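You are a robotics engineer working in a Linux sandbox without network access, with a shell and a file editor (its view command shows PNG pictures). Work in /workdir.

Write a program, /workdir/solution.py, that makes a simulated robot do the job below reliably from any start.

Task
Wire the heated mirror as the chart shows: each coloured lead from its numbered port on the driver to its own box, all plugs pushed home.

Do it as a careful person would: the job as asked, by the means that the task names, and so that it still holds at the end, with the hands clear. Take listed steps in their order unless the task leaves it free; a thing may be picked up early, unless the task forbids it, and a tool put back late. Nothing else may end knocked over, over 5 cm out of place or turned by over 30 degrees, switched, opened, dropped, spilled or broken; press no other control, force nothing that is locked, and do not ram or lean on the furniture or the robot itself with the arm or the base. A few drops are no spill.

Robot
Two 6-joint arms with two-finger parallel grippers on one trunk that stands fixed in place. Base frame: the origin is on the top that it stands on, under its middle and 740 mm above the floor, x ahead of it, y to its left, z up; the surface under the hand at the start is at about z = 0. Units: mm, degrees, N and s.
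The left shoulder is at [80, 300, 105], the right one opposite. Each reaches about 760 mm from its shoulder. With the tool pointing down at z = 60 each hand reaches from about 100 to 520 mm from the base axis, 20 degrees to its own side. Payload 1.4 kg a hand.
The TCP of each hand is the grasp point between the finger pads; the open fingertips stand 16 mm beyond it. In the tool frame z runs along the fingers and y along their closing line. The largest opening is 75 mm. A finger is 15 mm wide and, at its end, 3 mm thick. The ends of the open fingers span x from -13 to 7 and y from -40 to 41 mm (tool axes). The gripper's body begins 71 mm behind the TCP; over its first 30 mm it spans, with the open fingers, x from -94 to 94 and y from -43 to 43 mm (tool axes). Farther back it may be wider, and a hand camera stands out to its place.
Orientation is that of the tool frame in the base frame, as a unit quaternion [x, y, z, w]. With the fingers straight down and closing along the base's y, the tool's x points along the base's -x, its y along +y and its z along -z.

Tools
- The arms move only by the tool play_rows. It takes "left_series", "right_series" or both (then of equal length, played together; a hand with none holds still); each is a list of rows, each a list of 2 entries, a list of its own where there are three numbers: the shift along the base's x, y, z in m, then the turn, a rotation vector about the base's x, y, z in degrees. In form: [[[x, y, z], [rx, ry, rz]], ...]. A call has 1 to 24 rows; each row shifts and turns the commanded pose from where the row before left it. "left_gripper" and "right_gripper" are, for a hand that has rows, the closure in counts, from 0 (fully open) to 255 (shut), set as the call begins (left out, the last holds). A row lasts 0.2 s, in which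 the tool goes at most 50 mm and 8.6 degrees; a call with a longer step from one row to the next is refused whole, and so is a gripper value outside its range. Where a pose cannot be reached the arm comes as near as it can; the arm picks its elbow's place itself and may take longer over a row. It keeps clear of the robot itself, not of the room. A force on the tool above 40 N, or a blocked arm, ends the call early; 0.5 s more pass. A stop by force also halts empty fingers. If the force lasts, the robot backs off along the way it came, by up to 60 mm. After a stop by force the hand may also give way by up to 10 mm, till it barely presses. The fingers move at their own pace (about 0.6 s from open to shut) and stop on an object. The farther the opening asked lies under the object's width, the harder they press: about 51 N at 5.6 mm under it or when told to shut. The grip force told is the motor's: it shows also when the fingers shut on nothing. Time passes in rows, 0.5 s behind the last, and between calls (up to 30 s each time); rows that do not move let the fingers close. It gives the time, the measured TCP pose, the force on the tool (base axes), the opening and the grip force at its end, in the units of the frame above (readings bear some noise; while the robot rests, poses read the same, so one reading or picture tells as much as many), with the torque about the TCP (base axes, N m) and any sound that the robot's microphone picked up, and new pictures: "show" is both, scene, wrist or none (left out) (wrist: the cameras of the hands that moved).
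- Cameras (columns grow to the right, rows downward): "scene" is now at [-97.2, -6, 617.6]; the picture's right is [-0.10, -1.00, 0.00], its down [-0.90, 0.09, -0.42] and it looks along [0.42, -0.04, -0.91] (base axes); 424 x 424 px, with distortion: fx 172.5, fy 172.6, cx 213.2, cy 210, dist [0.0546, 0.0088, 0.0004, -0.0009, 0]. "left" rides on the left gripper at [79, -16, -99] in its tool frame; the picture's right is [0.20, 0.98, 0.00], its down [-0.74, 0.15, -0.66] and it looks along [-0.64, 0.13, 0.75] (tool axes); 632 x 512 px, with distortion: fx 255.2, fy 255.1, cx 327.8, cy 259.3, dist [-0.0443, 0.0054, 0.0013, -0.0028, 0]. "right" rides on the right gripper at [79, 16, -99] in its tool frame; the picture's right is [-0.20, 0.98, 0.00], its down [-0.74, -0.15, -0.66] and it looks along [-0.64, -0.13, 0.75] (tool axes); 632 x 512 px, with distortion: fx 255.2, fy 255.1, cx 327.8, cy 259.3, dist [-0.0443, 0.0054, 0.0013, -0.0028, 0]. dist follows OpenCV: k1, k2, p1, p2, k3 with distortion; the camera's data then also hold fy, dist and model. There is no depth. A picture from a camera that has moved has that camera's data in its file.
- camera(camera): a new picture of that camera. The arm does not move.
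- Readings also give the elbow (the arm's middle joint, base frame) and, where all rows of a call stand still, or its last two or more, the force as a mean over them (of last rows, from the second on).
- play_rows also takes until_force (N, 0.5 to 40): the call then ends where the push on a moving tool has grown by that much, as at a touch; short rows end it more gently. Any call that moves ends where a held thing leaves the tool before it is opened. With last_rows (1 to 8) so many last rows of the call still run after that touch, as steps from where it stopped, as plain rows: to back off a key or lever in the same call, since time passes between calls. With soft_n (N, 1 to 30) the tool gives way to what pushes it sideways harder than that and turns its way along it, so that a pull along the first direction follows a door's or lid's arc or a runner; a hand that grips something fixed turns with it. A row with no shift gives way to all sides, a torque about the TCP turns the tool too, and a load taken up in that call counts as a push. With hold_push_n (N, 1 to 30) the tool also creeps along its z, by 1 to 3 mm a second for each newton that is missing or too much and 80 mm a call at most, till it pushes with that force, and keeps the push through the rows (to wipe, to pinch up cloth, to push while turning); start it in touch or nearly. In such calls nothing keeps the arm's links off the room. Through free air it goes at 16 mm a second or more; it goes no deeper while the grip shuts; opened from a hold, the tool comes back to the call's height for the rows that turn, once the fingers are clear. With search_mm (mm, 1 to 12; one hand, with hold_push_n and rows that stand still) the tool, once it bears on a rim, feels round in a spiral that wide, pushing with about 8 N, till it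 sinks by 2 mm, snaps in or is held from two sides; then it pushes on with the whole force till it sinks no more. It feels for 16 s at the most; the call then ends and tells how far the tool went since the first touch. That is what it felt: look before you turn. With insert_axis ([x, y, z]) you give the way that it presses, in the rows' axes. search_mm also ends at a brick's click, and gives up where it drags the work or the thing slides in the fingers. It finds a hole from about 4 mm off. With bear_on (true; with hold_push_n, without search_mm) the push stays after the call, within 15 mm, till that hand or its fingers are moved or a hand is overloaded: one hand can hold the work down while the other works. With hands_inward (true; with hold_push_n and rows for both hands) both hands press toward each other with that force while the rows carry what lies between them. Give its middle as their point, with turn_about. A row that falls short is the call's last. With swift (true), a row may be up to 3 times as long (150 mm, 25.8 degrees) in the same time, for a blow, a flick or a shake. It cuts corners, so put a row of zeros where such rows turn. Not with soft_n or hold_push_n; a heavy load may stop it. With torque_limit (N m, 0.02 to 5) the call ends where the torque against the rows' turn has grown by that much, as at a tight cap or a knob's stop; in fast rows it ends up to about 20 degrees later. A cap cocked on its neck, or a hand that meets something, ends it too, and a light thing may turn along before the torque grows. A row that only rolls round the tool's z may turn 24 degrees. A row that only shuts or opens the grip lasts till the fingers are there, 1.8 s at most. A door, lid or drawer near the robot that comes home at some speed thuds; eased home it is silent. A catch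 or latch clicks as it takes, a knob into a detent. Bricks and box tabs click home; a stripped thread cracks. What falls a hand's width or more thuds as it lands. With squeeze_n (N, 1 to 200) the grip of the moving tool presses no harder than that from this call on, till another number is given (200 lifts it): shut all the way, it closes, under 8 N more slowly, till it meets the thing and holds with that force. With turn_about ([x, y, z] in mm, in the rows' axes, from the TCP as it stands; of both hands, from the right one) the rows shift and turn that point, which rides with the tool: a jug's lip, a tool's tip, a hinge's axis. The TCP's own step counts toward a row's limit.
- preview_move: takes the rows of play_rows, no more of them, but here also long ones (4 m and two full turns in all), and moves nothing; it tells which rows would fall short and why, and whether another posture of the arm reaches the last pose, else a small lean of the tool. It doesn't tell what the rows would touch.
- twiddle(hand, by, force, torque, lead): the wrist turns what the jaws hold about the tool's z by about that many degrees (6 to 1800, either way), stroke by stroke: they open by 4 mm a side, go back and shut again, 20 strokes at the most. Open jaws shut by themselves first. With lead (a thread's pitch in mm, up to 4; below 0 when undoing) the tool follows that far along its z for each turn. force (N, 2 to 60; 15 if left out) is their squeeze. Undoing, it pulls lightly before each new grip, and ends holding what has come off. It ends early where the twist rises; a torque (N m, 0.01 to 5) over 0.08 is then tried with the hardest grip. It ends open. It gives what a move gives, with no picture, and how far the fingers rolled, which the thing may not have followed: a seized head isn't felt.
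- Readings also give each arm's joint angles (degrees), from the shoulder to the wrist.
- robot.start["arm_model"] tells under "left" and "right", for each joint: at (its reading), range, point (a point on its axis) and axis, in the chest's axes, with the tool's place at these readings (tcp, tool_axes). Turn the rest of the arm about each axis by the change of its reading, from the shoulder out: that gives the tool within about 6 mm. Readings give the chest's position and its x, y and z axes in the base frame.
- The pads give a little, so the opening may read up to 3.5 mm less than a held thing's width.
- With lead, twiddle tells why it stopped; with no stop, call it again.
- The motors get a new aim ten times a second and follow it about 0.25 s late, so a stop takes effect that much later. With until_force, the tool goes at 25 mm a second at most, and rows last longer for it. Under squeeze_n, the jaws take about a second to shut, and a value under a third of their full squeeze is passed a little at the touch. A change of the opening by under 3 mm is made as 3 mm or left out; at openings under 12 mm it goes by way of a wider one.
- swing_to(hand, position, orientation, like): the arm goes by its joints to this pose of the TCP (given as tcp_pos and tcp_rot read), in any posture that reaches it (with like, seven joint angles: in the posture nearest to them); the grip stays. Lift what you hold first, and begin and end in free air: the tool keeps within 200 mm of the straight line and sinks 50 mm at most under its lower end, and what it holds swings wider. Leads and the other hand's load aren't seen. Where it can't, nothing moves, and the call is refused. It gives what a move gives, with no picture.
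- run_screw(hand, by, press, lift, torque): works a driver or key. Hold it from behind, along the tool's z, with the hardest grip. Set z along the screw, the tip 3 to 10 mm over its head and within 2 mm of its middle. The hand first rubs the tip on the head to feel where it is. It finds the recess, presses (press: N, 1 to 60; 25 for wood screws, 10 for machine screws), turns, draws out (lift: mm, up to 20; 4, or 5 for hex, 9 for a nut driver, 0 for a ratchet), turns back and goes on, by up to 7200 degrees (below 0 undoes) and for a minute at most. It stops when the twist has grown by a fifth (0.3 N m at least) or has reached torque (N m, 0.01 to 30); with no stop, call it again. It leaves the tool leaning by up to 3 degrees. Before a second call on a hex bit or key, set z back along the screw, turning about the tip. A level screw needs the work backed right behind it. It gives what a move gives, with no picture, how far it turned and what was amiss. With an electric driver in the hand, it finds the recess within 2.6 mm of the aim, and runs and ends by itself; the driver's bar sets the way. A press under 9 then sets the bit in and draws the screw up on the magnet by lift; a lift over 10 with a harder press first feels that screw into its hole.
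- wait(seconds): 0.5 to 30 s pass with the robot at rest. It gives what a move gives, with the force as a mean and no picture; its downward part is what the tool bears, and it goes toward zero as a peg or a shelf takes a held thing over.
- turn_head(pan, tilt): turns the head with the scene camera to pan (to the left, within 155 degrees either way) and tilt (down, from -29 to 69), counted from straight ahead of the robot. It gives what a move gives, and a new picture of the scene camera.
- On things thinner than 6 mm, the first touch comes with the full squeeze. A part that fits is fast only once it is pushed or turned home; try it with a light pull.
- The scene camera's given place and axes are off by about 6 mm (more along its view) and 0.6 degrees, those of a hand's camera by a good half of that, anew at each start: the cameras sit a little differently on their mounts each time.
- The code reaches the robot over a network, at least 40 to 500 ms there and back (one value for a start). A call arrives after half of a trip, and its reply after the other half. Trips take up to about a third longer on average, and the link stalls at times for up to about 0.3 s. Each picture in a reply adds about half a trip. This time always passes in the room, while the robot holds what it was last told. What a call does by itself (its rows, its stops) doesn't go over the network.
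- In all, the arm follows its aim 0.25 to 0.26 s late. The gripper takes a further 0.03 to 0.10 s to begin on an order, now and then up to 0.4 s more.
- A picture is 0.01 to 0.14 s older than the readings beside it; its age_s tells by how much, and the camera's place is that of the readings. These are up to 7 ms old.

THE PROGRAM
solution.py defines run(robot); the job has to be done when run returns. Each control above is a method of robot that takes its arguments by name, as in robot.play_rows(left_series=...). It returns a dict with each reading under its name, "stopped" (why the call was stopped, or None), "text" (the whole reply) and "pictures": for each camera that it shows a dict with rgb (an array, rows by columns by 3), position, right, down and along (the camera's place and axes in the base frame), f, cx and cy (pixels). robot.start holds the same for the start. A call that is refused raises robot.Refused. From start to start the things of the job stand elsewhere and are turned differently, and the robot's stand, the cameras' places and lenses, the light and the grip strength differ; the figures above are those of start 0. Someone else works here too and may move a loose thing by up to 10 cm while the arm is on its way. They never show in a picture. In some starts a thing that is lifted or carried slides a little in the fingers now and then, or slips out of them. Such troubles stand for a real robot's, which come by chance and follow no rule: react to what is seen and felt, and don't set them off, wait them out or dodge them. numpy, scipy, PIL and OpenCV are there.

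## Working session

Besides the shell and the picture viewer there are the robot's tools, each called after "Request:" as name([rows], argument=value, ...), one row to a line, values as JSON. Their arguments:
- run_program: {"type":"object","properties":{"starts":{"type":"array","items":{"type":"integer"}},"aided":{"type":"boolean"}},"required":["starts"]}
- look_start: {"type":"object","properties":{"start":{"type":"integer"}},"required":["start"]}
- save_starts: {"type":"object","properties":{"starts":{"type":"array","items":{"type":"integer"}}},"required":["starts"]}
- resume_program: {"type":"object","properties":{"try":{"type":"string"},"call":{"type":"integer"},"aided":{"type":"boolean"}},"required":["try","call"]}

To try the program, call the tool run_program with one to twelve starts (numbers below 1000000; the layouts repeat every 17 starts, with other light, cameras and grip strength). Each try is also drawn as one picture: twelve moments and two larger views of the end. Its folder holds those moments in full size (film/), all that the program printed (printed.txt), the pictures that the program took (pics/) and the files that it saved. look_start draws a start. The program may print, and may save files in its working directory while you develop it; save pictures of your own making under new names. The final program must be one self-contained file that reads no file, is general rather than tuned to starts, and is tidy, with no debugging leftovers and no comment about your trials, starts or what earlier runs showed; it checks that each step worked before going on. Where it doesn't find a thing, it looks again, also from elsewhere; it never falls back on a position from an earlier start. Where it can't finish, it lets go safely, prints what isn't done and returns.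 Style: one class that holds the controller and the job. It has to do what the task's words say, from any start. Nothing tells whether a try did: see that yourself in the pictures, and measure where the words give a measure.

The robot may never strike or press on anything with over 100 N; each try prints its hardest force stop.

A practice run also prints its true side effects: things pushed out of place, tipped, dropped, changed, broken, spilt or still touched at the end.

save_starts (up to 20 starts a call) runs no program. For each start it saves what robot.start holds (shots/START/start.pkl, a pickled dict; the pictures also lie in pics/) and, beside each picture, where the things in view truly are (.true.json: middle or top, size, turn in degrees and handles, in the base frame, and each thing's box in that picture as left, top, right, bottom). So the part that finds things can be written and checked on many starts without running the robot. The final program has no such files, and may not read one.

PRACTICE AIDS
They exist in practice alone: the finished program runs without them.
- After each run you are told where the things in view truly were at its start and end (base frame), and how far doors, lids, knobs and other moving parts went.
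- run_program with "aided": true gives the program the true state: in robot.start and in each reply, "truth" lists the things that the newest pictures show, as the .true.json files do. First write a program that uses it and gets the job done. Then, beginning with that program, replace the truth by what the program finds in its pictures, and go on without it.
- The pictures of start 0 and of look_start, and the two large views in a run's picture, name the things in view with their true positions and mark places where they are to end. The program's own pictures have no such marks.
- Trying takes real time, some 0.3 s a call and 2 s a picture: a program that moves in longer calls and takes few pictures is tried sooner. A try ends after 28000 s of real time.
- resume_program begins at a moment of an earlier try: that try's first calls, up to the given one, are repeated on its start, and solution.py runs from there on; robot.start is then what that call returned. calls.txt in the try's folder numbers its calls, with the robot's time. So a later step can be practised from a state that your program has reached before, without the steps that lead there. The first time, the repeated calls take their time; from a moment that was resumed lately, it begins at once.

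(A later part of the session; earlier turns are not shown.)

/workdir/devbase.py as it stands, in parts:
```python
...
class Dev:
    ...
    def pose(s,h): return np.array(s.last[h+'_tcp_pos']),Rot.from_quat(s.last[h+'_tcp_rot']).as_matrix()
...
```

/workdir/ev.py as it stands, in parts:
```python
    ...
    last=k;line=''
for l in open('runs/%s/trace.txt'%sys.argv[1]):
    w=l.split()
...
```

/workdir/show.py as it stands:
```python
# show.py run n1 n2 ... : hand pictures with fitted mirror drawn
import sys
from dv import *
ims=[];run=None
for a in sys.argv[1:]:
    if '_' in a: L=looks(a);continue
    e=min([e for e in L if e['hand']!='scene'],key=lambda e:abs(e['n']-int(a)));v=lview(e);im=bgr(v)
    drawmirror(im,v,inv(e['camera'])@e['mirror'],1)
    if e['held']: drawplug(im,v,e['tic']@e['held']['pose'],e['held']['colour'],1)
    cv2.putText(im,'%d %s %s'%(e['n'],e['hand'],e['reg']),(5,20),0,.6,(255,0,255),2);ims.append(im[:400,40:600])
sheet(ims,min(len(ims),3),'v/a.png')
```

Request:
run_program(starts=[18,35,49,44,40,37,39,41,42,45], aided=true)

```text
start 18: the program ran to its end; ended at 1434 s after 987 calls; force stops 0; side effects: none; picture: runs/039_start18/film.png
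truly, at the start (base frame, mm): yellow lead middle [365.0, -542.0, 11.0]; yellow plug middle [247.0, -509.0, 15.0], turned -96.0 degrees; yellow plug middle [243.0, -551.0, 15.0], turned -96.0 degrees; blue lead middle [392.0, 275.0, 11.0]; blue plug middle [278.0, 326.0, 15.0], turned -104.0 degrees; blue plug middle [268.0, 286.0, 15.0], turned -104.0 degrees; red lead middle [357.0, -625.0, 11.0]; red plug middle [238.0, -593.0, 15.0], turned -96.0 degrees; red plug middle [234.0, -634.0, 15.0], turned -96.0 degrees; green lead middle [371.0, 194.0, 11.0]; green plug middle [260.0, 244.0, 15.0], turned -104.0 degrees; green plug middle [249.0, 204.0, 15.0], turned -104.0 degrees; lead board middle [353.0, 242.0, 4.0], turned -104.0 degrees; heated mirror middle [294.0, -132.0, 27.0], turned -89.0 degrees; wiring chart middle [634.0, 183.0, 133.0], turned -90.0 degrees; small red t-shirt middle [612.0, -190.0, 22.0], its own corners (two of the hem, then the upper outer ends) [[561.0, -213.0, 3.0], [616.0, -184.0, 2.0], [644.0, -252.0, 1.0], [568.0, -75.0, 2.0]], the middle of its top edge [657.0, -155.0, 2.0], 22% lying open
truly, at the end (base frame, mm): yellow lead middle [239.0, -31.0, 32.0]; yellow plug middle [357.0, -69.0, 34.0], turned 91.0 degrees; yellow plug middle [356.0, 23.0, 34.0], turned 91.0 degrees; blue lead middle [217.0, -110.0, 24.0]; blue plug middle [211.0, -252.0, 34.0], turned 1.0 degrees; blue plug middle [360.0, -111.0, 34.0], turned 91.0 degrees; red lead middle [220.0, -153.0, 39.0]; red plug middle [358.0, -153.0, 34.0], turned 91.0 degrees; red plug middle [207.0, -19.0, 34.0], turned 1.0 degrees; green lead middle [242.0, -228.0, 21.0]; green plug middle [362.0, -286.0, 34.0], turned 90.0 degrees; green plug middle [359.0, -195.0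, 34.0], turned 91.0 degrees; cable board middle [331.0, -581.0, 4.0], turned -96.0 degrees; lead board middle [353.0, 242.0, 4.0], turned -104.0 degrees
All plugs are home.

start 35: the program ran to its end; ended at 1549 s after 1026 calls; force stops 0; side effects: none; picture: runs/039_start35/film.png
truly, at the start (base frame, mm): yellow lead middle [365.0, -542.0, 11.0]; yellow plug middle [247.0, -509.0, 15.0], turned -96.0 degrees; yellow plug middle [243.0, -551.0, 15.0], turned -96.0 degrees; blue lead middle [392.0, 275.0, 11.0]; blue plug middle [278.0, 326.0, 15.0], turned -104.0 degrees; blue plug middle [268.0, 286.0, 15.0], turned -104.0 degrees; red lead middle [357.0, -625.0, 11.0]; red plug middle [238.0, -593.0, 15.0], turned -96.0 degrees; red plug middle [234.0, -634.0, 15.0], turned -96.0 degrees; green lead middle [371.0, 194.0, 11.0]; green plug middle [260.0, 244.0, 15.0], turned -104.0 degrees; green plug middle [249.0, 204.0, 15.0], turned -104.0 degrees; lead board middle [353.0, 242.0, 4.0], turned -104.0 degrees; heated mirror middle [294.0, -132.0, 27.0], turned -89.0 degrees; wiring chart middle [634.0, 183.0, 133.0], turned -90.0 degrees; small red t-shirt middle [612.0, -190.0, 22.0], its own corners (two of the hem, then the upper outer ends) [[561.0, -213.0, 3.0], [616.0, -184.0, 2.0], [644.0, -252.0, 1.0], [568.0, -75.0, 2.0]], the middle of its top edge [657.0, -155.0, 2.0], 22% lying open
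truly, at the end (base frame, mm): yellow lead middle [240.0, -31.0, 32.0]; yellow plug middle [357.0, -68.0, 34.0], turned 91.0 degrees; yellow plug middle [357.0, 23.0, 34.0], turned 91.0 degrees; blue lead middle [219.0, -111.0, 23.0]; blue plug middle [211.0, -252.0, 34.0], turned 1.0 degrees; blue plug middle [360.0, -111.0, 34.0], turned 91.0 degrees; red lead middle [220.0, -146.0, 31.0]; red plug middle [358.0, -153.0, 34.0], turned 91.0 degrees; red plug middle [207.0, -18.0, 34.0], turned -179.0 degrees; green lead middle [242.0, -229.0, 30.0]; green plug middle [361.0, -286.0, 34.0], turned 90.0 degrees; green plug middle [359.0, -195.0, 34.0], turned 91.0 degrees; cable board middle [331.0, -580.0, 4.0], turned -96.0 degrees; lead board middle [353.0, 242.0, 4.0], turned -104.0 degrees
Setback: the left arm cannot reach its goal
Setback: the left arm cannot reach its goal
All plugs are home.

start 49: the program ran to its end; ended at 1607 s after 1078 calls; force stops 0; side effects: none; picture: runs/039_start49/film.png
truly, at the start (base frame, mm): yellow lead middle [325.0, -349.0, 11.0]; yellow plug middle [221.0, -285.0, 15.0], turned -112.0 degrees; yellow plug middle [205.0, -324.0, 15.0], turned -112.0 degrees; blue lead middle [326.0, 508.0, 11.0]; blue plug middle [218.0, 570.0, 15.0], turned -110.0 degrees; blue plug middle [204.0, 531.0, 15.0], turned -110.0 degrees; red lead middle [294.0, -427.0, 11.0]; green lead middle [298.0, 429.0, 11.0]; green plug middle [191.0, 490.0, 15.0], turned -110.0 degrees; cable board middle [282.0, -377.0, 4.0], turned -112.0 degrees; wiring chart middle [561.0, 408.0, 133.0], turned -90.0 degrees; folded blue t-shirt middle [568.0, -347.0, 31.0], turned 1.0 degrees; folded green t-shirt middle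 [565.0, -349.0, 10.0], turned -1.0 degrees; lead board middle [284.0, 479.0, 4.0], turned -110.0 degrees; heated mirror middle [281.0, 29.0, 27.0], turned -89.0 degrees; small red t-shirt middle [562.0, 60.0, 22.0], its own corners (two of the hem, then the upper outer ends) [[511.0, 37.0, 3.0], [566.0, 66.0, 2.0], [594.0, -2.0, 1.0], [518.0, 175.0, 2.0]], the middle of its top edge [607.0, 95.0, 2.0], 22% lying open
truly, at the end (base frame, mm): yellow lead middle [225.0, 142.0, 36.0]; yellow plug middle [344.0, 93.0, 34.0], turned 89.0 degrees; yellow plug middle [344.0, 185.0, 34.0], turned 91.0 degrees; blue lead middle [202.0, 58.0, 32.0]; blue plug middle [197.0, -90.0, 34.0], turned 1.0 degrees; blue plug middle [347.0, 51.0, 34.0], turned 91.0 degrees; red lead middle [273.0, 96.0, 23.0]; red plug middle [345.0, 9.0, 34.0], turned 90.0 degrees; red plug middle [194.0, 143.0, 34.0], turned 9.0 degrees; green lead middle [230.0, -77.0, 35.0]; green plug middle [348.0, -125.0, 34.0], turned 91.0 degrees; green plug middle [345.0, -34.0, 34.0], turned 91.0 degrees; lead board middle [284.0, 479.0, 4.0], turned -110.0 degrees; cable board middle [283.0, -378.0, 4.0], turned -112.0 degrees; wiring chart middle [561.0, 408.0, 133.0], turned -90.0 degrees
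Setback: the left hand was held back, as by a cord
All plugs are home.

start 44: the program ran to its end; ended at 1509 s after 1123 calls; force stops 1, the hardest at 40 N; side effects: none; picture: runs/039_start44/film.png
truly, at the start (base frame, mm): yellow lead middle [315.0, -308.0, 11.0]; yellow plug middle [192.0, -306.0, 15.0], turned -81.0 degrees; yellow plug middle [198.0, -347.0, 15.0], turned -81.0 degrees; blue lead middle [318.0, 442.0, 11.0]; blue plug middle [194.0, 447.0, 15.0], turned -83.0 degrees; blue plug middle [199.0, 405.0, 15.0], turned -83.0 degrees; red lead middle [328.0, -391.0, 11.0]; green lead middle [329.0, 359.0, 11.0]; green plug middle [207.0, 364.0, 15.0], turned -83.0 degrees; green plug middle [212.0, 322.0, 15.0], turned -83.0 degrees; lead board middle [294.0, 396.0, 4.0], turned -83.0 degrees; cable board middle [291.0, -354.0, 4.0], turned -81.0 degrees; folded blue t-shirt middle [568.0, -397.0, 31.0], turned 1.0 degrees; folded green t-shirt middle [565.0, -399.0, 10.0], turned -1.0 degrees; wiring chart middle [575.0, 400.0, 133.0], turned -91.0 degrees; heated mirror middle [233.0, -2.0, 27.0], turned -85.0 degrees
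truly, at the end (base frame, mm): yellow lead middle [172.0, 88.0, 19.0]; yellow plug middle [291.0, 65.0, 34.0], turned 95.0 degrees; yellow plug middle [284.0, 157.0, 34.0], turned 96.0 degrees; blue lead middle [159.0, 14.0, 24.0]; blue plug middle [160.0, -126.0, 35.0], turned 6.0 degrees; blue plug middle [297.0, 24.0, 34.0], turned 96.0 degrees; red lead middle [135.0, -9.0, 19.0]; red plug middle [299.0, -18.0, 34.0], turned 95.0 degrees; red plug middle [138.0, 103.0, 34.0], turned -175.0 degrees; green lead middle [196.0, -127.0, 25.0]; green plug middle [313.0, -152.0, 33.0], turned -127.0 degrees; green plug middle [303.0, -60.0, 33.0], turned 95.0 degrees; lead board middle [294.0, 396.0, 4.0], turned -82.0 degrees; cable board middle [291.0, -354.0, 4.0], turned -81.0 degrees
Setback: the right hand was stopped: stopped in row 7 (right hand): the force on the tool passed its limit at 40 N (the readings are from after the stop); the commanded pose is now the measured one
All plugs are home.

start 40: the program ran to its end; ended at 1317 s after 927 calls; force stops 0; side effects: none; picture: runs/039_start40/film.png
truly, at the start (base frame, mm): yellow lead middle [338.0, -362.0, 11.0]; yellow plug middle [220.0, -329.0, 15.0], turned -96.0 degrees; yellow plug middle [216.0, -371.0, 15.0], turned -96.0 degrees; blue lead middle [324.0, 448.0, 11.0]; blue plug middle [201.0, 464.0, 15.0], turned -88.0 degrees; blue plug middle [202.0, 422.0, 15.0], turned -88.0 degrees; red lead middle [330.0, -445.0, 11.0]; red plug middle [211.0, -413.0, 15.0], turned -96.0 degrees; red plug middle [207.0, -454.0, 15.0], turned -96.0 degrees; green lead middle [328.0, 364.0, 11.0]; green plug middle [206.0, 380.0, 15.0], turned -88.0 degrees; green plug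 middle [208.0, 338.0, 15.0], turned -88.0 degrees; cable board middle [304.0, -401.0, 4.0], turned -96.0 degrees; lead board middle [296.0, 405.0, 4.0], turned -88.0 degrees; wiring chart middle [561.0, 399.0, 133.0], turned -88.0 degrees; folded blue t-shirt middle [568.0, -397.0, 31.0], turned 1.0 degrees
truly, at the end (base frame, mm): yellow lead middle [210.0, 107.0, 29.0]; yellow plug middle [315.0, 46.0, 34.0], turned 80.0 degrees; yellow plug middle [332.0, 136.0, 34.0], turned 105.0 degrees; blue lead middle [167.0, 36.0, 28.0]; blue plug middle [139.0, -109.0, 34.0], turned -9.0 degrees; blue plug middle [310.0, 4.0, 34.0], turned 80.0 degrees; red lead middle [167.0, -19.0, 22.0]; red plug middle [301.0, -37.0, 34.0], turned 80.0 degrees; red plug middle [178.0, 120.0, 33.0], turned 173.0 degrees; green lead middle [173.0, -98.0, 32.0]; green plug middle [280.0, -170.0, 34.0], turned 80.0 degrees; green plug middle [294.0, -79.0, 34.0], turned 81.0 degrees; cable board middle [304.0, -401.0, 4.0], turned -96.0 degrees; lead board middle [296.0, 405.0, 4.0], turned -88.0 degrees
All plugs are home.

start 37: the program ran to its end; ended at 1328 s after 778 calls; force stops 0; side effects: none; picture: runs/039_start37/film.png
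truly, at the start (base frame, mm): yellow lead middle [370.0, -549.0, 11.0]; yellow plug middle [247.0, -557.0, 15.0], turned -96.0 degrees; blue lead middle [380.0, 230.0, 11.0]; blue plug middle [262.0, 268.0, 15.0], turned -98.0 degrees; blue plug middle [256.0, 227.0, 15.0], turned -98.0 degrees; red lead middle [360.0, -633.0, 11.0]; red plug middle [242.0, -599.0, 15.0], turned -96.0 degrees; red plug middle [238.0, -640.0, 15.0], turned -96.0 degrees; green lead middle [368.0, 147.0, 11.0]; green plug middle [252.0, 185.0, 15.0], turned -98.0 degrees; green plug middle [246.0, 143.0, 15.0], turned -98.0 degrees; lead board middle [345.0, 193.0, 4.0], turned -98.0 degrees; heated mirror middle [305.0, -188.0, 27.0], turned -79.0 degrees; wiring chart middle [614.0, 146.0, 133.0], turned -87.0 degrees; small red t-shirt middle [612.0, -190.0, 22.0], its own corners (two of the hem, then the upper outer ends) [[561.0, -213.0, 3.0], [616.0, -184.0, 2.0], [644.0, -252.0, 1.0], [568.0, -75.0, 2.0]], the middle of its top edge [657.0, -155.0, 2.0], 22% lying open; cable board middle [335.0, -588.0, 4.0], turned -96.0 degrees
truly, at the end (base frame, mm): yellow lead middle [233.0, -93.0, 33.0]; yellow plug middle [356.0, -114.0, 34.0], turned 100.0 degrees; yellow plug middle [340.0, -24.0, 34.0], turned 101.0 degrees; blue lead middle [224.0, -175.0, 35.0]; blue plug middle [243.0, -319.0, 34.0], turned 10.0 degrees; blue plug middle [366.0, -156.0, 34.0], turned 101.0 degrees; red lead middle [235.0, -221.0, 31.0]; red plug middle [371.0, -197.0, 34.0], turned 101.0 degrees; red plug middle [200.0, -91.0, 34.0], turned -170.0 degrees; green lead middle [270.0, -290.0, 19.0]; green plug middle [397.0, -328.0, 34.0], turned 99.0 degrees; green plug middle [379.0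, -238.0, 34.0], turned 101.0 degrees; cable board middle [335.0, -588.0, 4.0], turned -96.0 degrees; lead board middle [345.0, 193.0, 4.0], turned -98.0 degrees; heated mirror middle [305.0, -188.0, 27.0], turned -79.0 degrees
Setback: the left hand did not arrive
Setback: the right hand did not arrive
All plugs are home.

start 39: the program ran to its end; ended at 1582 s after 1018 calls; force stops 1, the hardest at 40 N; side effects: none; picture: runs/039_start39/film.png
truly, at the start (base frame, mm): yellow lead middle [360.0, -579.0, 11.0]; yellow plug middle [238.0, -578.0, 15.0], turned -81.0 degrees; yellow plug middle [244.0, -619.0, 15.0], turned -81.0 degrees; blue lead middle [396.0, 195.0, 11.0]; blue plug middle [282.0, 245.0, 15.0], turned -104.0 degrees; blue plug middle [272.0, 204.0, 15.0], turned -104.0 degrees; red lead middle [374.0, -662.0, 11.0]; red plug middle [251.0, -661.0, 15.0], turned -81.0 degrees; red plug middle [258.0, -702.0, 15.0], turned -81.0 degrees; green lead middle [376.0, 113.0, 11.0]; green plug middle [264.0, 163.0, 15.0], turned -104.0 degrees; green plug middle [254.0, 122.0, 15.0], turned -104.0 degrees; heated mirror middle [300.0, -220.0, 27.0], turned -101.0 degrees; lead board middle [357.0, 161.0, 4.0], turned -104.0 degrees; small red t-shirt middle [612.0, -190.0, 22.0], its own corners (two of the hem, then the upper outer ends) [[561.0, -213.0, 3.0], [616.0, -184.0, 2.0], [644.0, -252.0, 1.0], [568.0, -75.0, 2.0]], the middle of its top edge [657.0, -155.0, 2.0], 22% lying open; wiring chart middle [630.0, 162.0, 133.0], turned -90.0 degrees
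truly, at the end (base frame, mm): yellow lead middle [274.0, -87.0, 36.0]; yellow plug middle [373.0, -170.0, 34.0], turned 78.0 degrees; yellow plug middle [392.0, -81.0, 34.0], turned 80.0 degrees; blue lead middle [236.0, -170.0, 25.0]; blue plug middle [191.0, -318.0, 34.0], turned -10.0 degrees; blue plug middle [367.0, -212.0, 34.0], turned -104.0 degrees; red lead middle [222.0, -207.0, 38.0]; red plug middle [356.0, -253.0, 34.0], turned 78.0 degrees; red plug middle [238.0, -89.0, 34.0], turned 169.0 degrees; green lead middle [224.0, -310.0, 37.0]; green plug middle [331.0, -385.0, 34.0], turned 78.0 degrees; green plug middle [348.0, -294.0, 34.0], turned 79.0 degrees; cable board middle [337.0, -626.0, 4.0], turned -81.0 degrees; heated mirror middle [298.0, -220.0, 27.0], turned -102.0 degrees
Setback: the left hand did not arrive
Setback: the left hand did not arrive
Setback: the left hand did not arrive
Setback: the left hand did not arrive
All plugs are home.

start 41: the program ran to its end; ended at 1876 s after 1177 calls; force stops 3, the hardest at 40 N; side effects: none; picture: runs/039_start41/film.png
truly, at the start (base frame, mm): yellow lead middle [371.0, -537.0, 11.0]; yellow plug middle [248.0, -532.0, 15.0], turned -102.0 degrees; blue lead middle [383.0, 280.0, 11.0]; blue plug middle [260.0, 304.0, 15.0], turned -91.0 degrees; blue plug middle [259.0, 262.0, 15.0], turned -91.0 degrees; red lead middle [353.0, -619.0, 11.0]; red plug middle [239.0, -573.0, 15.0], turned -102.0 degrees; red plug middle [230.0, -614.0, 15.0], turned -102.0 degrees; green lead middle [381.0, 196.0, 11.0]; green plug middle [261.0, 219.0, 15.0], turned -91.0 degrees; green plug middle [260.0, 178.0, 15.0], turned -91.0 degrees; lead board middle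 [352.0, 239.0, 4.0], turned -91.0 degrees; heated mirror middle [318.0, -148.0, 27.0], turned -102.0 degrees; wiring chart middle [627.0, 197.0, 133.0], turned -87.0 degrees; small red t-shirt middle [612.0, -190.0, 22.0], its own corners (two of the hem, then the upper outer ends) [[561.0, -213.0, 3.0], [616.0, -184.0, 2.0], [644.0, -252.0, 1.0], [568.0, -75.0, 2.0]], the middle of its top edge [657.0, -155.0, 2.0], 22% lying open; cable board middle [332.0, -572.0, 4.0], turned -102.0 degrees
truly, at the end (base frame, mm): yellow lead middle [289.0, -29.0, 35.0]; yellow plug middle [393.0, -99.0, 34.0], turned 78.0 degrees; yellow plug middle [413.0, -9.0, 34.0], turned 78.0 degrees; blue lead middle [241.0, -108.0, 34.0]; blue plug middle [211.0, -246.0, 34.0], turned -11.0 degrees; blue plug middle [387.0, -140.0, 34.0], turned 78.0 degrees; red lead middle [243.0, -150.0, 39.0]; red plug middle [376.0, -181.0, 34.0], turned 79.0 degrees; red plug middle [258.0, -17.0, 34.0], turned -12.0 degrees; green lead middle [245.0, -235.0, 35.0]; green plug middle [351.0, -312.0, 34.0], turned 78.0 degrees; green plug middle [367.0, -222.0, 34.0], turned 79.0 degrees; heated mirror middle [318.0, -147.0, 27.0], turned -102.0 degrees; small red t-shirt middle [612.0, -190.0, 22.0], its own corners (two of the hem, then the upper outer ends) [[561.0, -213.0, 3.0], [616.0, -184.0, 2.0], [644.0, -252.0, 1.0], [568.0, -75.0, 2.0]], the middle of its top edge [657.0, -155.0, 2.0], 22% lying open; lead board middle [352.0, 239.0, 4.0], turned -91.0 degrees; wiring chart middle [627.0, 197.0, 133.0], turned -87.0 degrees
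Setback: the left hand did not arrive
Setback: the left hand did not arrive
Setback: the fingers did not close on the yellow plug
Setback: the left hand did not arrive
Setback: the free hand cannot hold the mirror
CRASH         ^^^^^^^^^^^^^^^^^^^^^^^^^^^^^^^^^^^^^^^
RuntimeError: too many setbacks

start 42: the program ran to its end; ended at 1398 s after 734 calls; force stops 0; side effects: lm yellow b is still touched; picture: runs/039_start42/film.png
truly, at the start (base frame, mm): yellow lead middle [371.0, -586.0, 11.0]; yellow plug middle [259.0, -536.0, 15.0], turned -104.0 degrees; yellow plug middle [249.0, -577.0, 15.0], turned -104.0 degrees; blue lead middle [402.0, 255.0, 11.0]; blue plug middle [277.0, 260.0, 15.0], turned -82.0 degrees; blue plug middle [283.0, 218.0, 15.0], turned -82.0 degrees; red lead middle [351.0, -667.0, 11.0]; red plug middle [239.0, -618.0, 15.0], turned -104.0 degrees; red plug middle [229.0, -659.0, 15.0], turned -104.0 degrees; green lead middle [413.0, 172.0, 11.0]; green plug middle [291.0, 177.0, 15.0], turned -82.0 degrees; green plug middle [296.0, 135.0, 15.0], turned -82.0 degrees; lead board middle [378.0, 210.0, 4.0], turned -82.0 degrees; heated mirror middle [321.0, -173.0, 27.0], turned -86.0 degrees; wiring chart middle [630.0, 195.0, 133.0], turned -90.0 degrees; small red t-shirt middle [612.0, -190.0, 22.0], its own corners (two of the hem, then the upper outer ends) [[561.0, -213.0, 3.0], [616.0, -184.0, 2.0], [644.0, -252.0, 1.0], [568.0, -75.0, 2.0]], the middle of its top edge [657.0, -155.0, 2.0], 22% lying open
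truly, at the end (base frame, mm): yellow lead middle [252.0, -50.0, 53.0]; yellow plug middle [376.0, -105.0, 34.0], turned 92.0 degrees; yellow plug middle [328.0, -19.0, 75.0], turned 4.0 degrees; blue lead middle [402.0, 255.0, 11.0]; blue plug middle [277.0, 260.0, 15.0], turned -82.0 degrees; blue plug middle [283.0, 218.0, 15.0], turned -82.0 degrees; red lead middle [351.0, -667.0, 11.0]; red plug middle [239.0, -618.0, 15.0], turned -104.0 degrees; red plug middle [229.0, -659.0, 15.0], turned -104.0 degrees; green lead middle [274.0, -280.0, 37.0]; green plug middle [397.0, -323.0, 34.0], turned 94.0 degrees; green plug middle [387.0, -232.0, 34.0], turned 95.0 degrees; heated mirror middle [319.0, -174.0, 27.0], turned -85.0 degrees; lead board middle [378.0, 210.0, 4.0], turned -82.0 degrees; cable board middle [332.0, -619.0, 4.0], turned -104.0 degrees; small red t-shirt middle [612.0, -190.0, 22.0], its own corners (two of the hem, then the upper outer ends) [[561.0, -213.0, 3.0], [616.0, -184.0, 2.0], [644.0, -252.0, 1.0], [568.0, -75.0, 2.0]], the middle of its top edge [657.0, -155.0, 2.0], 22% lying open
Setback: the left arm cannot reach its goal
Setback: the right hand was held back, as by a cord
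Setback: the left arm cannot reach its goal
Setback: the fingers did not close on the yellow plug
Setback: the fingers did not close on the yellow plug
Setback: the left arm cannot reach its goal
CRASH         ^^^^^^^^^^^^^^^^^^^^^^^^^^^^^^^^^^^^^^^
RuntimeError: too many setbacks

start 45: the program ran to its end; ended at 1300 s after 814 calls; force stops 1, the hardest at 47 N; side effects: none; picture: runs/039_start45/film.png
truly, at the start (base frame, mm): yellow lead middle [357.0, -476.0, 11.0]; yellow plug middle [235.0, -461.0, 15.0], turned -87.0 degrees; yellow plug middle [238.0, -503.0, 15.0], turned -87.0 degrees; blue lead middle [404.0, 265.0, 11.0]; blue plug middle [281.0, 288.0, 15.0], turned -91.0 degrees; blue plug middle [281.0, 246.0, 15.0], turned -91.0 degrees; red lead middle [361.0, -560.0, 11.0]; red plug middle [240.0, -545.0, 15.0], turned -87.0 degrees; red plug middle [242.0, -587.0, 15.0], turned -87.0 degrees; green lead middle [403.0, 181.0, 11.0]; green plug middle [283.0, 204.0, 15.0], turned -91.0 degrees; green plug middle [282.0, 162.0, 15.0], turned -91.0 degrees; lead board middle [374.0, 224.0, 4.0], turned -91.0 degrees; heated mirror middle [319.0, -152.0, 27.0], turned -86.0 degrees; wiring chart middle [630.0, 195.0, 133.0], turned -90.0 degrees; small red t-shirt middle [612.0, -190.0, 22.0], its own corners (two of the hem, then the upper outer ends) [[561.0, -213.0, 3.0], [616.0, -184.0, 2.0], [644.0, -252.0, 1.0], [568.0, -75.0, 2.0]], the middle of its top edge [657.0, -155.0, 2.0], 22% lying open
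truly, at the end (base frame, mm): yellow lead middle [261.0, -48.0, 31.0]; yellow plug middle [378.0, -84.0, 34.0], turned 94.0 degrees; yellow plug middle [374.0, 7.0, 33.0], turned 94.0 degrees; blue lead middle [244.0, -134.0, 23.0]; blue plug middle [242.0, -275.0, 34.0], turned 4.0 degrees; blue plug middle [383.0, -126.0, 34.0], turned 94.0 degrees; red lead middle [247.0, -174.0, 40.0]; red plug middle [384.0, -168.0, 34.0], turned 94.0 degrees; red plug middle [227.0, -42.0, 34.0], turned 3.0 degrees; green lead middle [272.0, -261.0, 37.0]; green plug middle [394.0, -302.0, 34.0], turned 93.0 degrees; green plug middle [387.0, -210.0, 34.0], turned 94.0 degrees; cable board middle [330.0, -520.0, 4.0], turned -87.0 degrees; lead board middle [374.0, 224.0, 4.0], turned -91.0 degrees
Setback: the left hand was stopped: stopped in row 8 (left hand): the force on the tool passed its limit at 47 N (the readings are from after the stop) (hand on the other arm); the commanded pose is now the measured one
All plugs are home.
```

```bash
cd /workdir; for s in 18 35 49 44 40 37 39 41 42 45; do echo -n "$s:$(grep -c 'HEARD.*snap' runs/039_start$s/trace.txt) "; done; echo; python3 ev.py 039_start41 | cut -c1-260; python3 ev.py 039_start42 | cut -c1-260
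```

```text
18:8 35:8 49:8 44:8 40:8 37:8 39:8 41:8 42:3 45:8 
 @(20,-344,178) @(10,-434,177) @(-122,304,-170) @(-141,388,-169)
49 gre>4 @(-121,306,-170) LAY l1(-80,-30,-120)
81 gre>4 @(-82,-26,-104) LAY r0(10,-75,-36)
105 gre>4 @(3,-71,-73) INS r3/0 p14 p20 SEATED
145 gre>LAMPB @(-113,297,113) LAY l1(-80,-45,-120)
178 gre>LAMPB @(-83,-47,-106) LAY r0(10,-135,-48)
201 gre>LAMPB @(9,-134,-46) INS r3/0 p14 SEATED
237 yel>1 @(6,-349,180) LAY r0(10,30,108)
270 yel>1 @(11,28,100) INS r3/0 TEXT SETBACK the left hand did not arrive LAY r3(-95,0,108)
   ... x1
360 yel>1 @(-91,50,109) INS r0/0 p14 p20 STOP p26 STUCK p16 p22 STOP p30 STUCK SETBACK the fingers did not close on the yellow plug
437 yel>1 @(54,70,34) INS l0/0 p14 SEATED
479 yel>LAMPA @(-23,-290,-89) LAY r0(-95,-60,108)
517 yel>LAMPA @(-92,-59,108) INS r3/0 TEXT SETBACK the left hand did not arrive LAY r3(10,150,36)
561 yel>LAMPA @(5,146,29) INS l0/0 p14 p20 STOP p26 SEATED
606 blu>2 @(-145,388,-169) LAY l1(-80,30,-120)
638 blu>2 @(-78,32,-113) INS l0/-20 p14 p20 SEATED
684 blu>SENSOR @(-130,356,102) LAY l1(-65,-15,-120)
728 blu>SENSOR @(-63,-13,-85) INS r2/-20 p14 FREE p16 FREE p16 FREE p16 FREE p16 FREE FAILED LAY r2(-35,0,-84)
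854 blu>SENSOR @(-31,-15,-22) INS r0/-20 SETBACK the free hand cannot hold the mirror LAY r0(-35,0,-60)
922 blu>SENSOR @(-32,-6,-24) INS r0/0 p14 p20 p26 SEATED
991 red>3 @(8,-436,180) LAY r0(-80,-15,156)
1029 red>3 @(-78,-17,123) INS r3/0 p14 p20 SEATED
1072 red>HEATER @(7,-390,-79) LAY r3(-65,0,120)
1116 red>HEATER @(-64,-3,52) INS l3/-10 p14 p20 p26 SEATED INSPECT -0.8 -0.3 -0.7 -0.8 -0.8 -0.4 -1.4 -0.4 SETBACK None CRASH ^^^^^^^^^^^^^^^^^^^^^^^^ | RuntimeError: too many setbacks | END 8 real 4305 s cpu 333
 @(-104,-356,162) @(-118,-438,162) @(-1,309,-177) @(-4,395,-176)
50 gre>4 @(-1,308,-177) LAY r2(10,-75,-84)
92 gre>4 @(8,-68,-87) INS r3/0 p14 p20 SEATED
135 gre>LAMPB @(-22,305,77) LAY l1(-80,60,-144)
165 gre>LAMPB @(-105,53,-138) LAY r0(-20,-135,-96)
190 gre>LAMPB @(-20,-135,-51) INS r3/10 p14 SEATED
231 yel>1 @(-94,-357,162) LAY r0(-50,60,108)
267 yel>1 @(-50,48,88) INS r3/0 p14 SEATED
305 yel>LAMPA @(-100,-300,-102) NOTE TOW yellow [ -99.6 -299.2 -102.2]
341 yel>LAMPA @(-38,15,-109) LAY r0(-95,0,108)
   ... x1
389 yel>LAMPA @(-106,38,114) INS r3/42 LINEUP FAILED LAY r3(10,150,-12)
452 yel>LAMPA @(-6,144,80) LOST
463 yel>LAMPA @(-6,144,84) SETBACK the left arm cannot reach its goal
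473 yel>LAMPA @(-6,144,84) NOTE TOW yellow [ -5.8 143.5 84.4] SETBACK the right hand was held back, as by a cord
489 yel>LAMPA @(-9,138,83) SETBACK the left arm cannot reach its goal
499 yel>LAMPA @(-9,138,81) LAY l2(10,150,24)
526 yel>LAMPA @(-12,143,58) LAY l0(10,150,-12)
554 yel>LAMPA @(6,158,17) INS l0/0 p14 STUCK SETBACK the fingers did not close on the yellow plug
618 yel>LAMPA @(15,160,15) INS l1/0 FAILED LAY l1(-5,120,48)
655 yel>LAMPA @(-4,116,17) INS l0/0 p14 STUCK SETBACK the fingers did not close on the yellow plug
711 yel>LAMPA @(14,164,33) INS l0/0 FAILED LAY l0(-65,75,24) SETBACK the left arm cannot reach its goal CRASH ^^^^^^^^^^^^^^^^^^^^^^^^ | RuntimeError: too many setbacks | END 3 real 3008 s cpu 277
```

```bash
cd /workdir && for s in 35 49 44 37 39 45; do echo "== $s"; grep -B4 "SETBACK [^N]" runs/039_start$s/trace.txt | grep -v "^--" | sed 's/  */ /g; s/(the readings.*//; s/corr \[[^]]*\]//' | cut -c1-200; done
```

```text
== 35
888 1316 LAY red left 1 [-80. 15. 144.]
895 1324 haul ok 6 maxlag 6
896 1324 look l 274 0.86  F [5.8, -11.2, 3.5] gap 12.0
896 1324 at [-22.9 -1. 45.1 4.6 7.7 0.3] true [-24.6 -1.9 42.5] 76 held [ 1. 0.3 -1.9 1.7] 
896 1324 SETBACK the left arm cannot reach its goal
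== 49
227 364 LINEUP FAILED
227 364 FAILED LAMP A [286.8 31.5 0.8]
230 372 LAY yellow left 0 [ 10. 150. 60.]
233 375 haul SNAG 2 maxlag 21
236 380 SETBACK the left hand was held back, as by a cord
== 44
961 1296 TEXT ["right hand out of reach, approached as far as the arm can: row 1 (row 1: the arm would meet the robot's body; short by 3.0 mm and 0.0 degrees)"]
962 1296 look r 92 0.81  F [0.5, 25.0, 0.4] gap 11.9
962 1296 at [ -2.6 0.3 1.9 -19.3 2.8 -1.2] true [0.9 0.6 2. ] 87 held none 
963 1298 STOP stopped in row 7 (right hand): the force on the tool passed its limit at 40 N 
963 1298 SETBACK the right hand was stopped: stopped in row 7 (right hand): the force on the tool passed its limit at 40 N 
== 37
179 296 look r 99 0.89  F [-0.4, -14.9, -1.7] gap 12.0
179 296 at [-20.1 -13.5 -10.6 20.8 -0.1 4.6] true [-18.8 -13.3 -12. ] 89 held [ 0.8 -0.3 0.7 -0.8] 
179 296 LINEUP FAILED
179 296 FAILED LAMP A [ 313.7 -186. 10.6]
181 305 SETBACK the left hand did not arrive
483 832 look r 241 0.90  F [0.3, 0.2, 1.8] gap 16.8
483 832 at [-12.5 -0.3 12.2 -0.2 0.4 0.2] true [-12.4 -1.5 9.5] 111 held [-2. 1.9 4.9 21.2] INSECURE [-1.4 -1.5 -9.6] 
486 837 ADVANCE red 3
487 838 TEXT ['right hand out of reach, approached as far as the arm can: row 1 (row 1: joint 6 at its end (1 is at the shoulder); short by 28.0 mm and 5.0 degrees)']
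487 838 SETBACK the right hand did not arrive
== 39
397 619 at [-31.1 0.9 5.1 30.2 -0. -0.2] true [-33.5 1.1 6. ] 88 held [ 0. -0.3 0.1 -0.8] 
399 620 look r 87 0.93  F [-3.9, -1.2, -1.1] gap 12.2
399 620 at [-27.5 2.5 -1.9 29.7 0.4 0.6] true [-29.5 1.9 -1. ] 87 held [-0.2 -0.4 0.3 -1. ] 
404 629 look l 15 0.19 NOREG  F [3.7, 3.3, 5.5] gap 0.0
405 632 SETBACK the left hand did not arrive
543 866 at [-31.1 1.5 4.8 30.4 -0.1 -0.3] true [-31.7 2.5 3. ] 88 held [ 0. -0.1 1. -0.5] 
545 867 look r 90 0.92  F [-8.9, -3.2, -1.9] gap 12.2
545 867 at [-27.6 1.7 -2.1 29.9 0.3 -0.2] true [-27.6 2.4 -3. ] 88 held [ 0.3 -0.1 0.7 -1.2] 
556 877 look l 28 0.33 NOREG  F [0.9, 7.4, 3.9] gap 0.0
557 880 SETBACK the left hand did not arrive
== 45
352 576 look r 89 0.85  F [5.0, 2.9, 0.8] gap 12.0
352 576 at [-24.6 0.2 0.5 30.2 -0.4 -0.1] true [-23.8 0.5 0. ] 90 held [-0.2 -0.1 -0.2 -5.1] 
359 585 look l 27 0.40 NOREG  F [3.3, 8.6, 8.1] gap 0.0
360 588 STOP stopped in row 8 (left hand): the force on the tool passed its limit at 47 N 
360 588 SETBACK the left hand was stopped: stopped in row 8 (left hand): the force on the tool passed its limit at 47 N 
```

```bash
cd /workdir && cat > tr.py <<'E'
# tr.py RUN a b [nolook]: compact trace
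import sys,re
for l in open('runs/%s/trace.txt'%sys.argv[1]):
    w=l.split()
    if w and w[0].isdigit() and int(sys.argv[2])<=int(w[0])<=int(sys.argv[3]) and not (len(sys.argv)>4 and w[2]=='look'):
        l=re.sub(r' +',' ',l.strip());l=re.sub(r'\(the readings.*?\)|; the commanded pose.*|out of reach, approached as far as the arm can: |\(1 is at the shoulder\)','',l);l=re.sub(r'corr \[[^]]*\]','',l);l=re.sub(r'^(\d+) \d+',r'\1',l)
        print(l[:200])
E
python3 tr.py 039_start45 335 385; echo; python3 tr.py 039_start37 160 182; echo; python3 tr.py 039_start49 205 236; echo; python3 tr.py 039_start41 283 300;python3 show.py 039_start45 359 039_start39 404 556 039_start37 179 039_start49 227
```

```text
336 look r 246 0.89  F [-2.5, -3.7, -0.8] gap 27.9
336 plug [218.6 -95.8 18.9 0. 1.8 86.9] [(220, -99, 19, 177.0, 90)]
338 look r 219 0.87  F [-1.6, -4.5, -0.6] gap 27.9
339 took right 7 gap 12.2 calls 3 [-3.3 0. -4.2]
339 slacken gap 12.2 [-95.1 59.8 18.9 -0.1 1.8 82.8]
339 INSERT yellow right 7 LAMP A lean 30 mirror [ 317.9 -148.9 4. ] [(319, -152, 27, -86.0, 0)]
347 haul ok 7 maxlag 2
348 look r 120 0.90  F [-3.9, -3.7, -2.1] gap 12.2
348 at [-33.4 -1. 40.9 29.8 -1.5 -0.5] true [-32.8 0.1 40. ] 92 held [-1.5 0.2 0.5 -4.2]
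350 look r 98 0.85  F [-1.7, -0.3, -0.6] gap 12.2
350 at [-34.1 1.4 3. 29.7 0.4 0.2] true [-33.7 2.1 2. ] 90 held [-1.4 0.1 0.6 -3.7]
352 look r 89 0.85  F [5.0, 2.9, 0.8] gap 12.0
352 at [-24.6 0.2 0.5 30.2 -0.4 -0.1] true [-23.8 0.5 0. ] 90 held [-0.2 -0.1 -0.2 -5.1]
359 look l 27 0.40 NOREG  F [3.3, 8.6, 8.1] gap 0.0
360 STOP stopped in row 8 (left hand): the force on the tool passed its limit at 47 N  (hand on the other arm)
360 SETBACK the left hand was stopped: stopped in row 8 (left hand): the force on the tool passed its limit at 47 N  (hand on the other arm)
361 LAY yellow right 7 [ 10. 150. -12.]
366 haul ok 4 maxlag 4
367 look r 314 0.87  F [-3.6, -6.3, -3.5] gap 12.0
367 at [-20.1 0.6 48.2 0.1 0.1 -0.9] true [-19.8 0.9 48.5] 91 held [-1.5 0.1 0.6 -0.7]
369 look r 227 0.80  F [1.1, 1.4, 3.1] gap 12.0
369 at [-13. 3.3 13.3 0. 0.1 0.5] true [-12.2 4. 13.5] 91 held [-1.9 0.2 0.6 -1.5]
373 ADVANCE yellow LAMP A
376 look r 194 0.89  F [-1.9, -1.4, -1.7] gap 27.9
376 seek yellow calls 3 [ 15. 151. 21.9 16.7 -11.1] [(323, 0, 22, 82.0, 73)]
376 plan yellow LAMP A from [ 15. 151. -11.1] [0.6 inf inf inf 1.7 1.6 inf 2.3 inf inf inf 3.9 2.4 5.3] 0 END lean 0
380 look l 269 0.91  F [1.7, -0.7, 2.0] gap 27.9
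380 plug [322.8 3. 21.7 0. 17.4 -7.3] [(323, 0, 22, 82.0, 73)]
380 plan yellow LAMP A from [ 15.1 150.5 -11.3] [1.3 inf inf inf 1.7 1.7 inf 2.3 inf inf inf 3.9 2.4 5.3] 0 END lean 0
382 look l 210 0.90  F [1.7, -1.5, 1.7] gap 27.9
382 plug [322.3 3.2 21.6 0. 17.8 -8. ] [(323, 0, 22, 82.0, 73)]
384 look l 173 0.89  F [2.9, -2.3, 1.8] gap 27.9
385 took left 0 gap 12.0 calls 3 [-3.4 0. -5.1]
385 slacken gap 12.0 [ 14.9 151. 21.6 0.3 17.8 -11.8]
385 INSERT yellow left 0 LAMP A lean 0 mirror [ 318. -148.1 4.1] [(319, -152, 27, -86.0, 0)]

165 haul ok 8 maxlag 6
166 look r 132 0.89  F [-3.3, -2.9, -1.2] gap 12.0
166 at [-36.3 -2.9 36.9 30.6 -0.2 0.2] true [-34. -2.2 36. ] 89 held [-0.1 0.1 0.8 0.1]
168 look r 102 0.89  F [0.5, -0.4, 1.5] gap 12.0
168 at [-32.6 2.1 4.4 30.3 -0.2 0.2] true [-30.1 2.1 3. ] 89 held [-0.3 -0. 1. -2.5]
170 look r 96 0.89  F [-1.7, -0.3, -0.1] gap 12.0
170 at [-28.6 1.3 -1.3 29.9 0.4 -0. ] true [-27.1 1.5 -3. ] 88 held [ 0.2 -0. 0.8 -1.4]
174 look l 43 0.48 NOREG  F [-0.3, -0.8, 2.2] gap 0.0
175 braced left [ 13.4 138.8 36.6] tilt 36 calls 5
177 look r 100 0.91  F [-8.9, -11.8, -6.2] gap 12.0
177 at [-20.4 -13.6 -10.1 23.8 -1.3 3.1] true [-18.8 -13.3 -11. ] 90 held [ 0.6 -0.3 1. 0. ]
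179 look r 99 0.89  F [-0.4, -14.9, -1.7] gap 12.0
179 at [-20.1 -13.5 -10.6 20.8 -0.1 4.6] true [-18.8 -13.3 -12. ] 89 held [ 0.8 -0.3 0.7 -0.8]
179 LINEUP FAILED
179 FAILED LAMP A [ 313.7 -186. 10.6]
181 SETBACK the left hand did not arrive
182 LAY yellow right 7 [-50. 0. 108.]

206 look r 368 0.87  F [0.8, 0.9, 1.7] gap 0.0
207 braced right [-69.4 40.2 14.5] tilt 31 calls 5
209 look l 71 0.85  F [-2.4, -0.1, -0.7] gap 11.9
209 at [-17.3 0.8 -0.6 0.1 -0.2 0.1] true [-14. 0.1 -3. ] 89 held [ 0.8 0.2 -0.4 -0. ]
211 look l 68 0.85  F [-3.7, 1.3, -1.5] gap 11.9
211 at [-11. -0.4 2.2 -0. -0.6 0.2] true [-8. -1. 0.] 90 held [ 0.8 0.3 -0.2 0.9]
213 look l 68 0.87  F [-2.3, 1.3, 0.6] gap 11.9
213 at [-10.8 0.5 2.9 -0. -0.7 0.2] true [-7. -0. 1.] 91 held [ 0.7 0.2 -0.2 -0.6]
215 look l 68 0.85  F [0.7, 0.6, 1.9] gap 11.9
215 at [-10.7 0.7 2.9 -0. -0.7 0.2] true [-7. -0. 1.] 91 held [ 1. 0.5 -0.3 -0.5]
217 look l 67 0.86  F [1.5, 0.3, 4.3] gap 11.9
217 at [-10.8 0.7 2.6 -0. -0.8 0.3] true [-7. -0. 0.] 91 held [ 1. 0.4 -0.5 -1.1]
219 look l 68 0.87  F [1.4, 0.0, 6.3] gap 11.9
219 at [-10.6 0.5 2.6 0.1 -0.8 0.2] true [-7. -0. 0.] 91 held [ 1. 0.3 -0.4 -0.6]
221 look l 66 0.86  F [0.8, 0.9, 6.7] gap 11.9
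221 at [-10.7 0.4 2.3 0.3 -1.5 0.4] true [-7. -0. 0.] 92 held [ 0.7 0.2 -0.2 -1. ]
223 look l 67 0.87  F [-0.3, 0.5, 6.7] gap 11.9
223 at [-10.8 0.6 2.2 0.3 -1.5 0.4] true [-7. -0. 0.] 92 held [ 0.7 0.4 -0.2 -0.9]
225 look l 64 0.84  F [0.1, 1.6, 8.0] gap 11.9
225 at [-10.8 0.5 2.2 0.5 -1.7 0.4] true [-7. -0. 0.] 92 held [ 0.4 0.3 0.1 -0.4]
227 look l 63 0.86  F [-0.1, 1.1, 9.0] gap 11.9
227 at [-10.9 0.6 1.9 0.5 -2.1 0.5] true [-7. -0. 0.] 92 held [ 1. 0.4 -0.4 -0.9]
227 LINEUP FAILED
227 FAILED LAMP A [286.8 31.5 0.8]
230 LAY yellow left 0 [ 10. 150. 60.]
233 haul SNAG 2 maxlag 21
236 SETBACK the left hand was held back, as by a cord

284 look r 261 0.93  F [-1.9, -0.3, -0.6] gap 28.1
285 took right 7 gap 12.0 calls 9 [-4.5 0. -4.1]
285 slacken gap 12.0 [ 11.6 27.8 20.5 0. 11.3 103.8]
285 INSERT yellow right 7 1 lean 0 mirror [ 339.1 -140.1 -9.6] [(318, -148, 27, -102.0, 0)]
293 haul ok 7 maxlag 5
294 look r 237 0.88  F [-6.8, -4.1, -4.0] gap 12.0
294 at [-36. 0.1 41.6 0.2 1. 0.4] true [-37.2 0.9 42. ] 89 held [-0.6 -0. 1.9 -0.5]
296 look r 213 0.86  F [0.3, 0.5, 1.3] gap 12.0
296 at [-31.4 0.4 3.3 -0.1 -0.1 0.2] true [-32.3 1.9 4. ] 90 held [ 0.3 -0.3 1.5 -2.1]
298 look r 198 0.84  F [-6.6, -6.9, -1.5] gap 12.0
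298 at [-26.3 -2.4 -2. -0.6 -0.1 -0.3] true [-27.6 -1.2 -1. ] 89 held [ 0.6 -0.4 1.3 -2.9]
```

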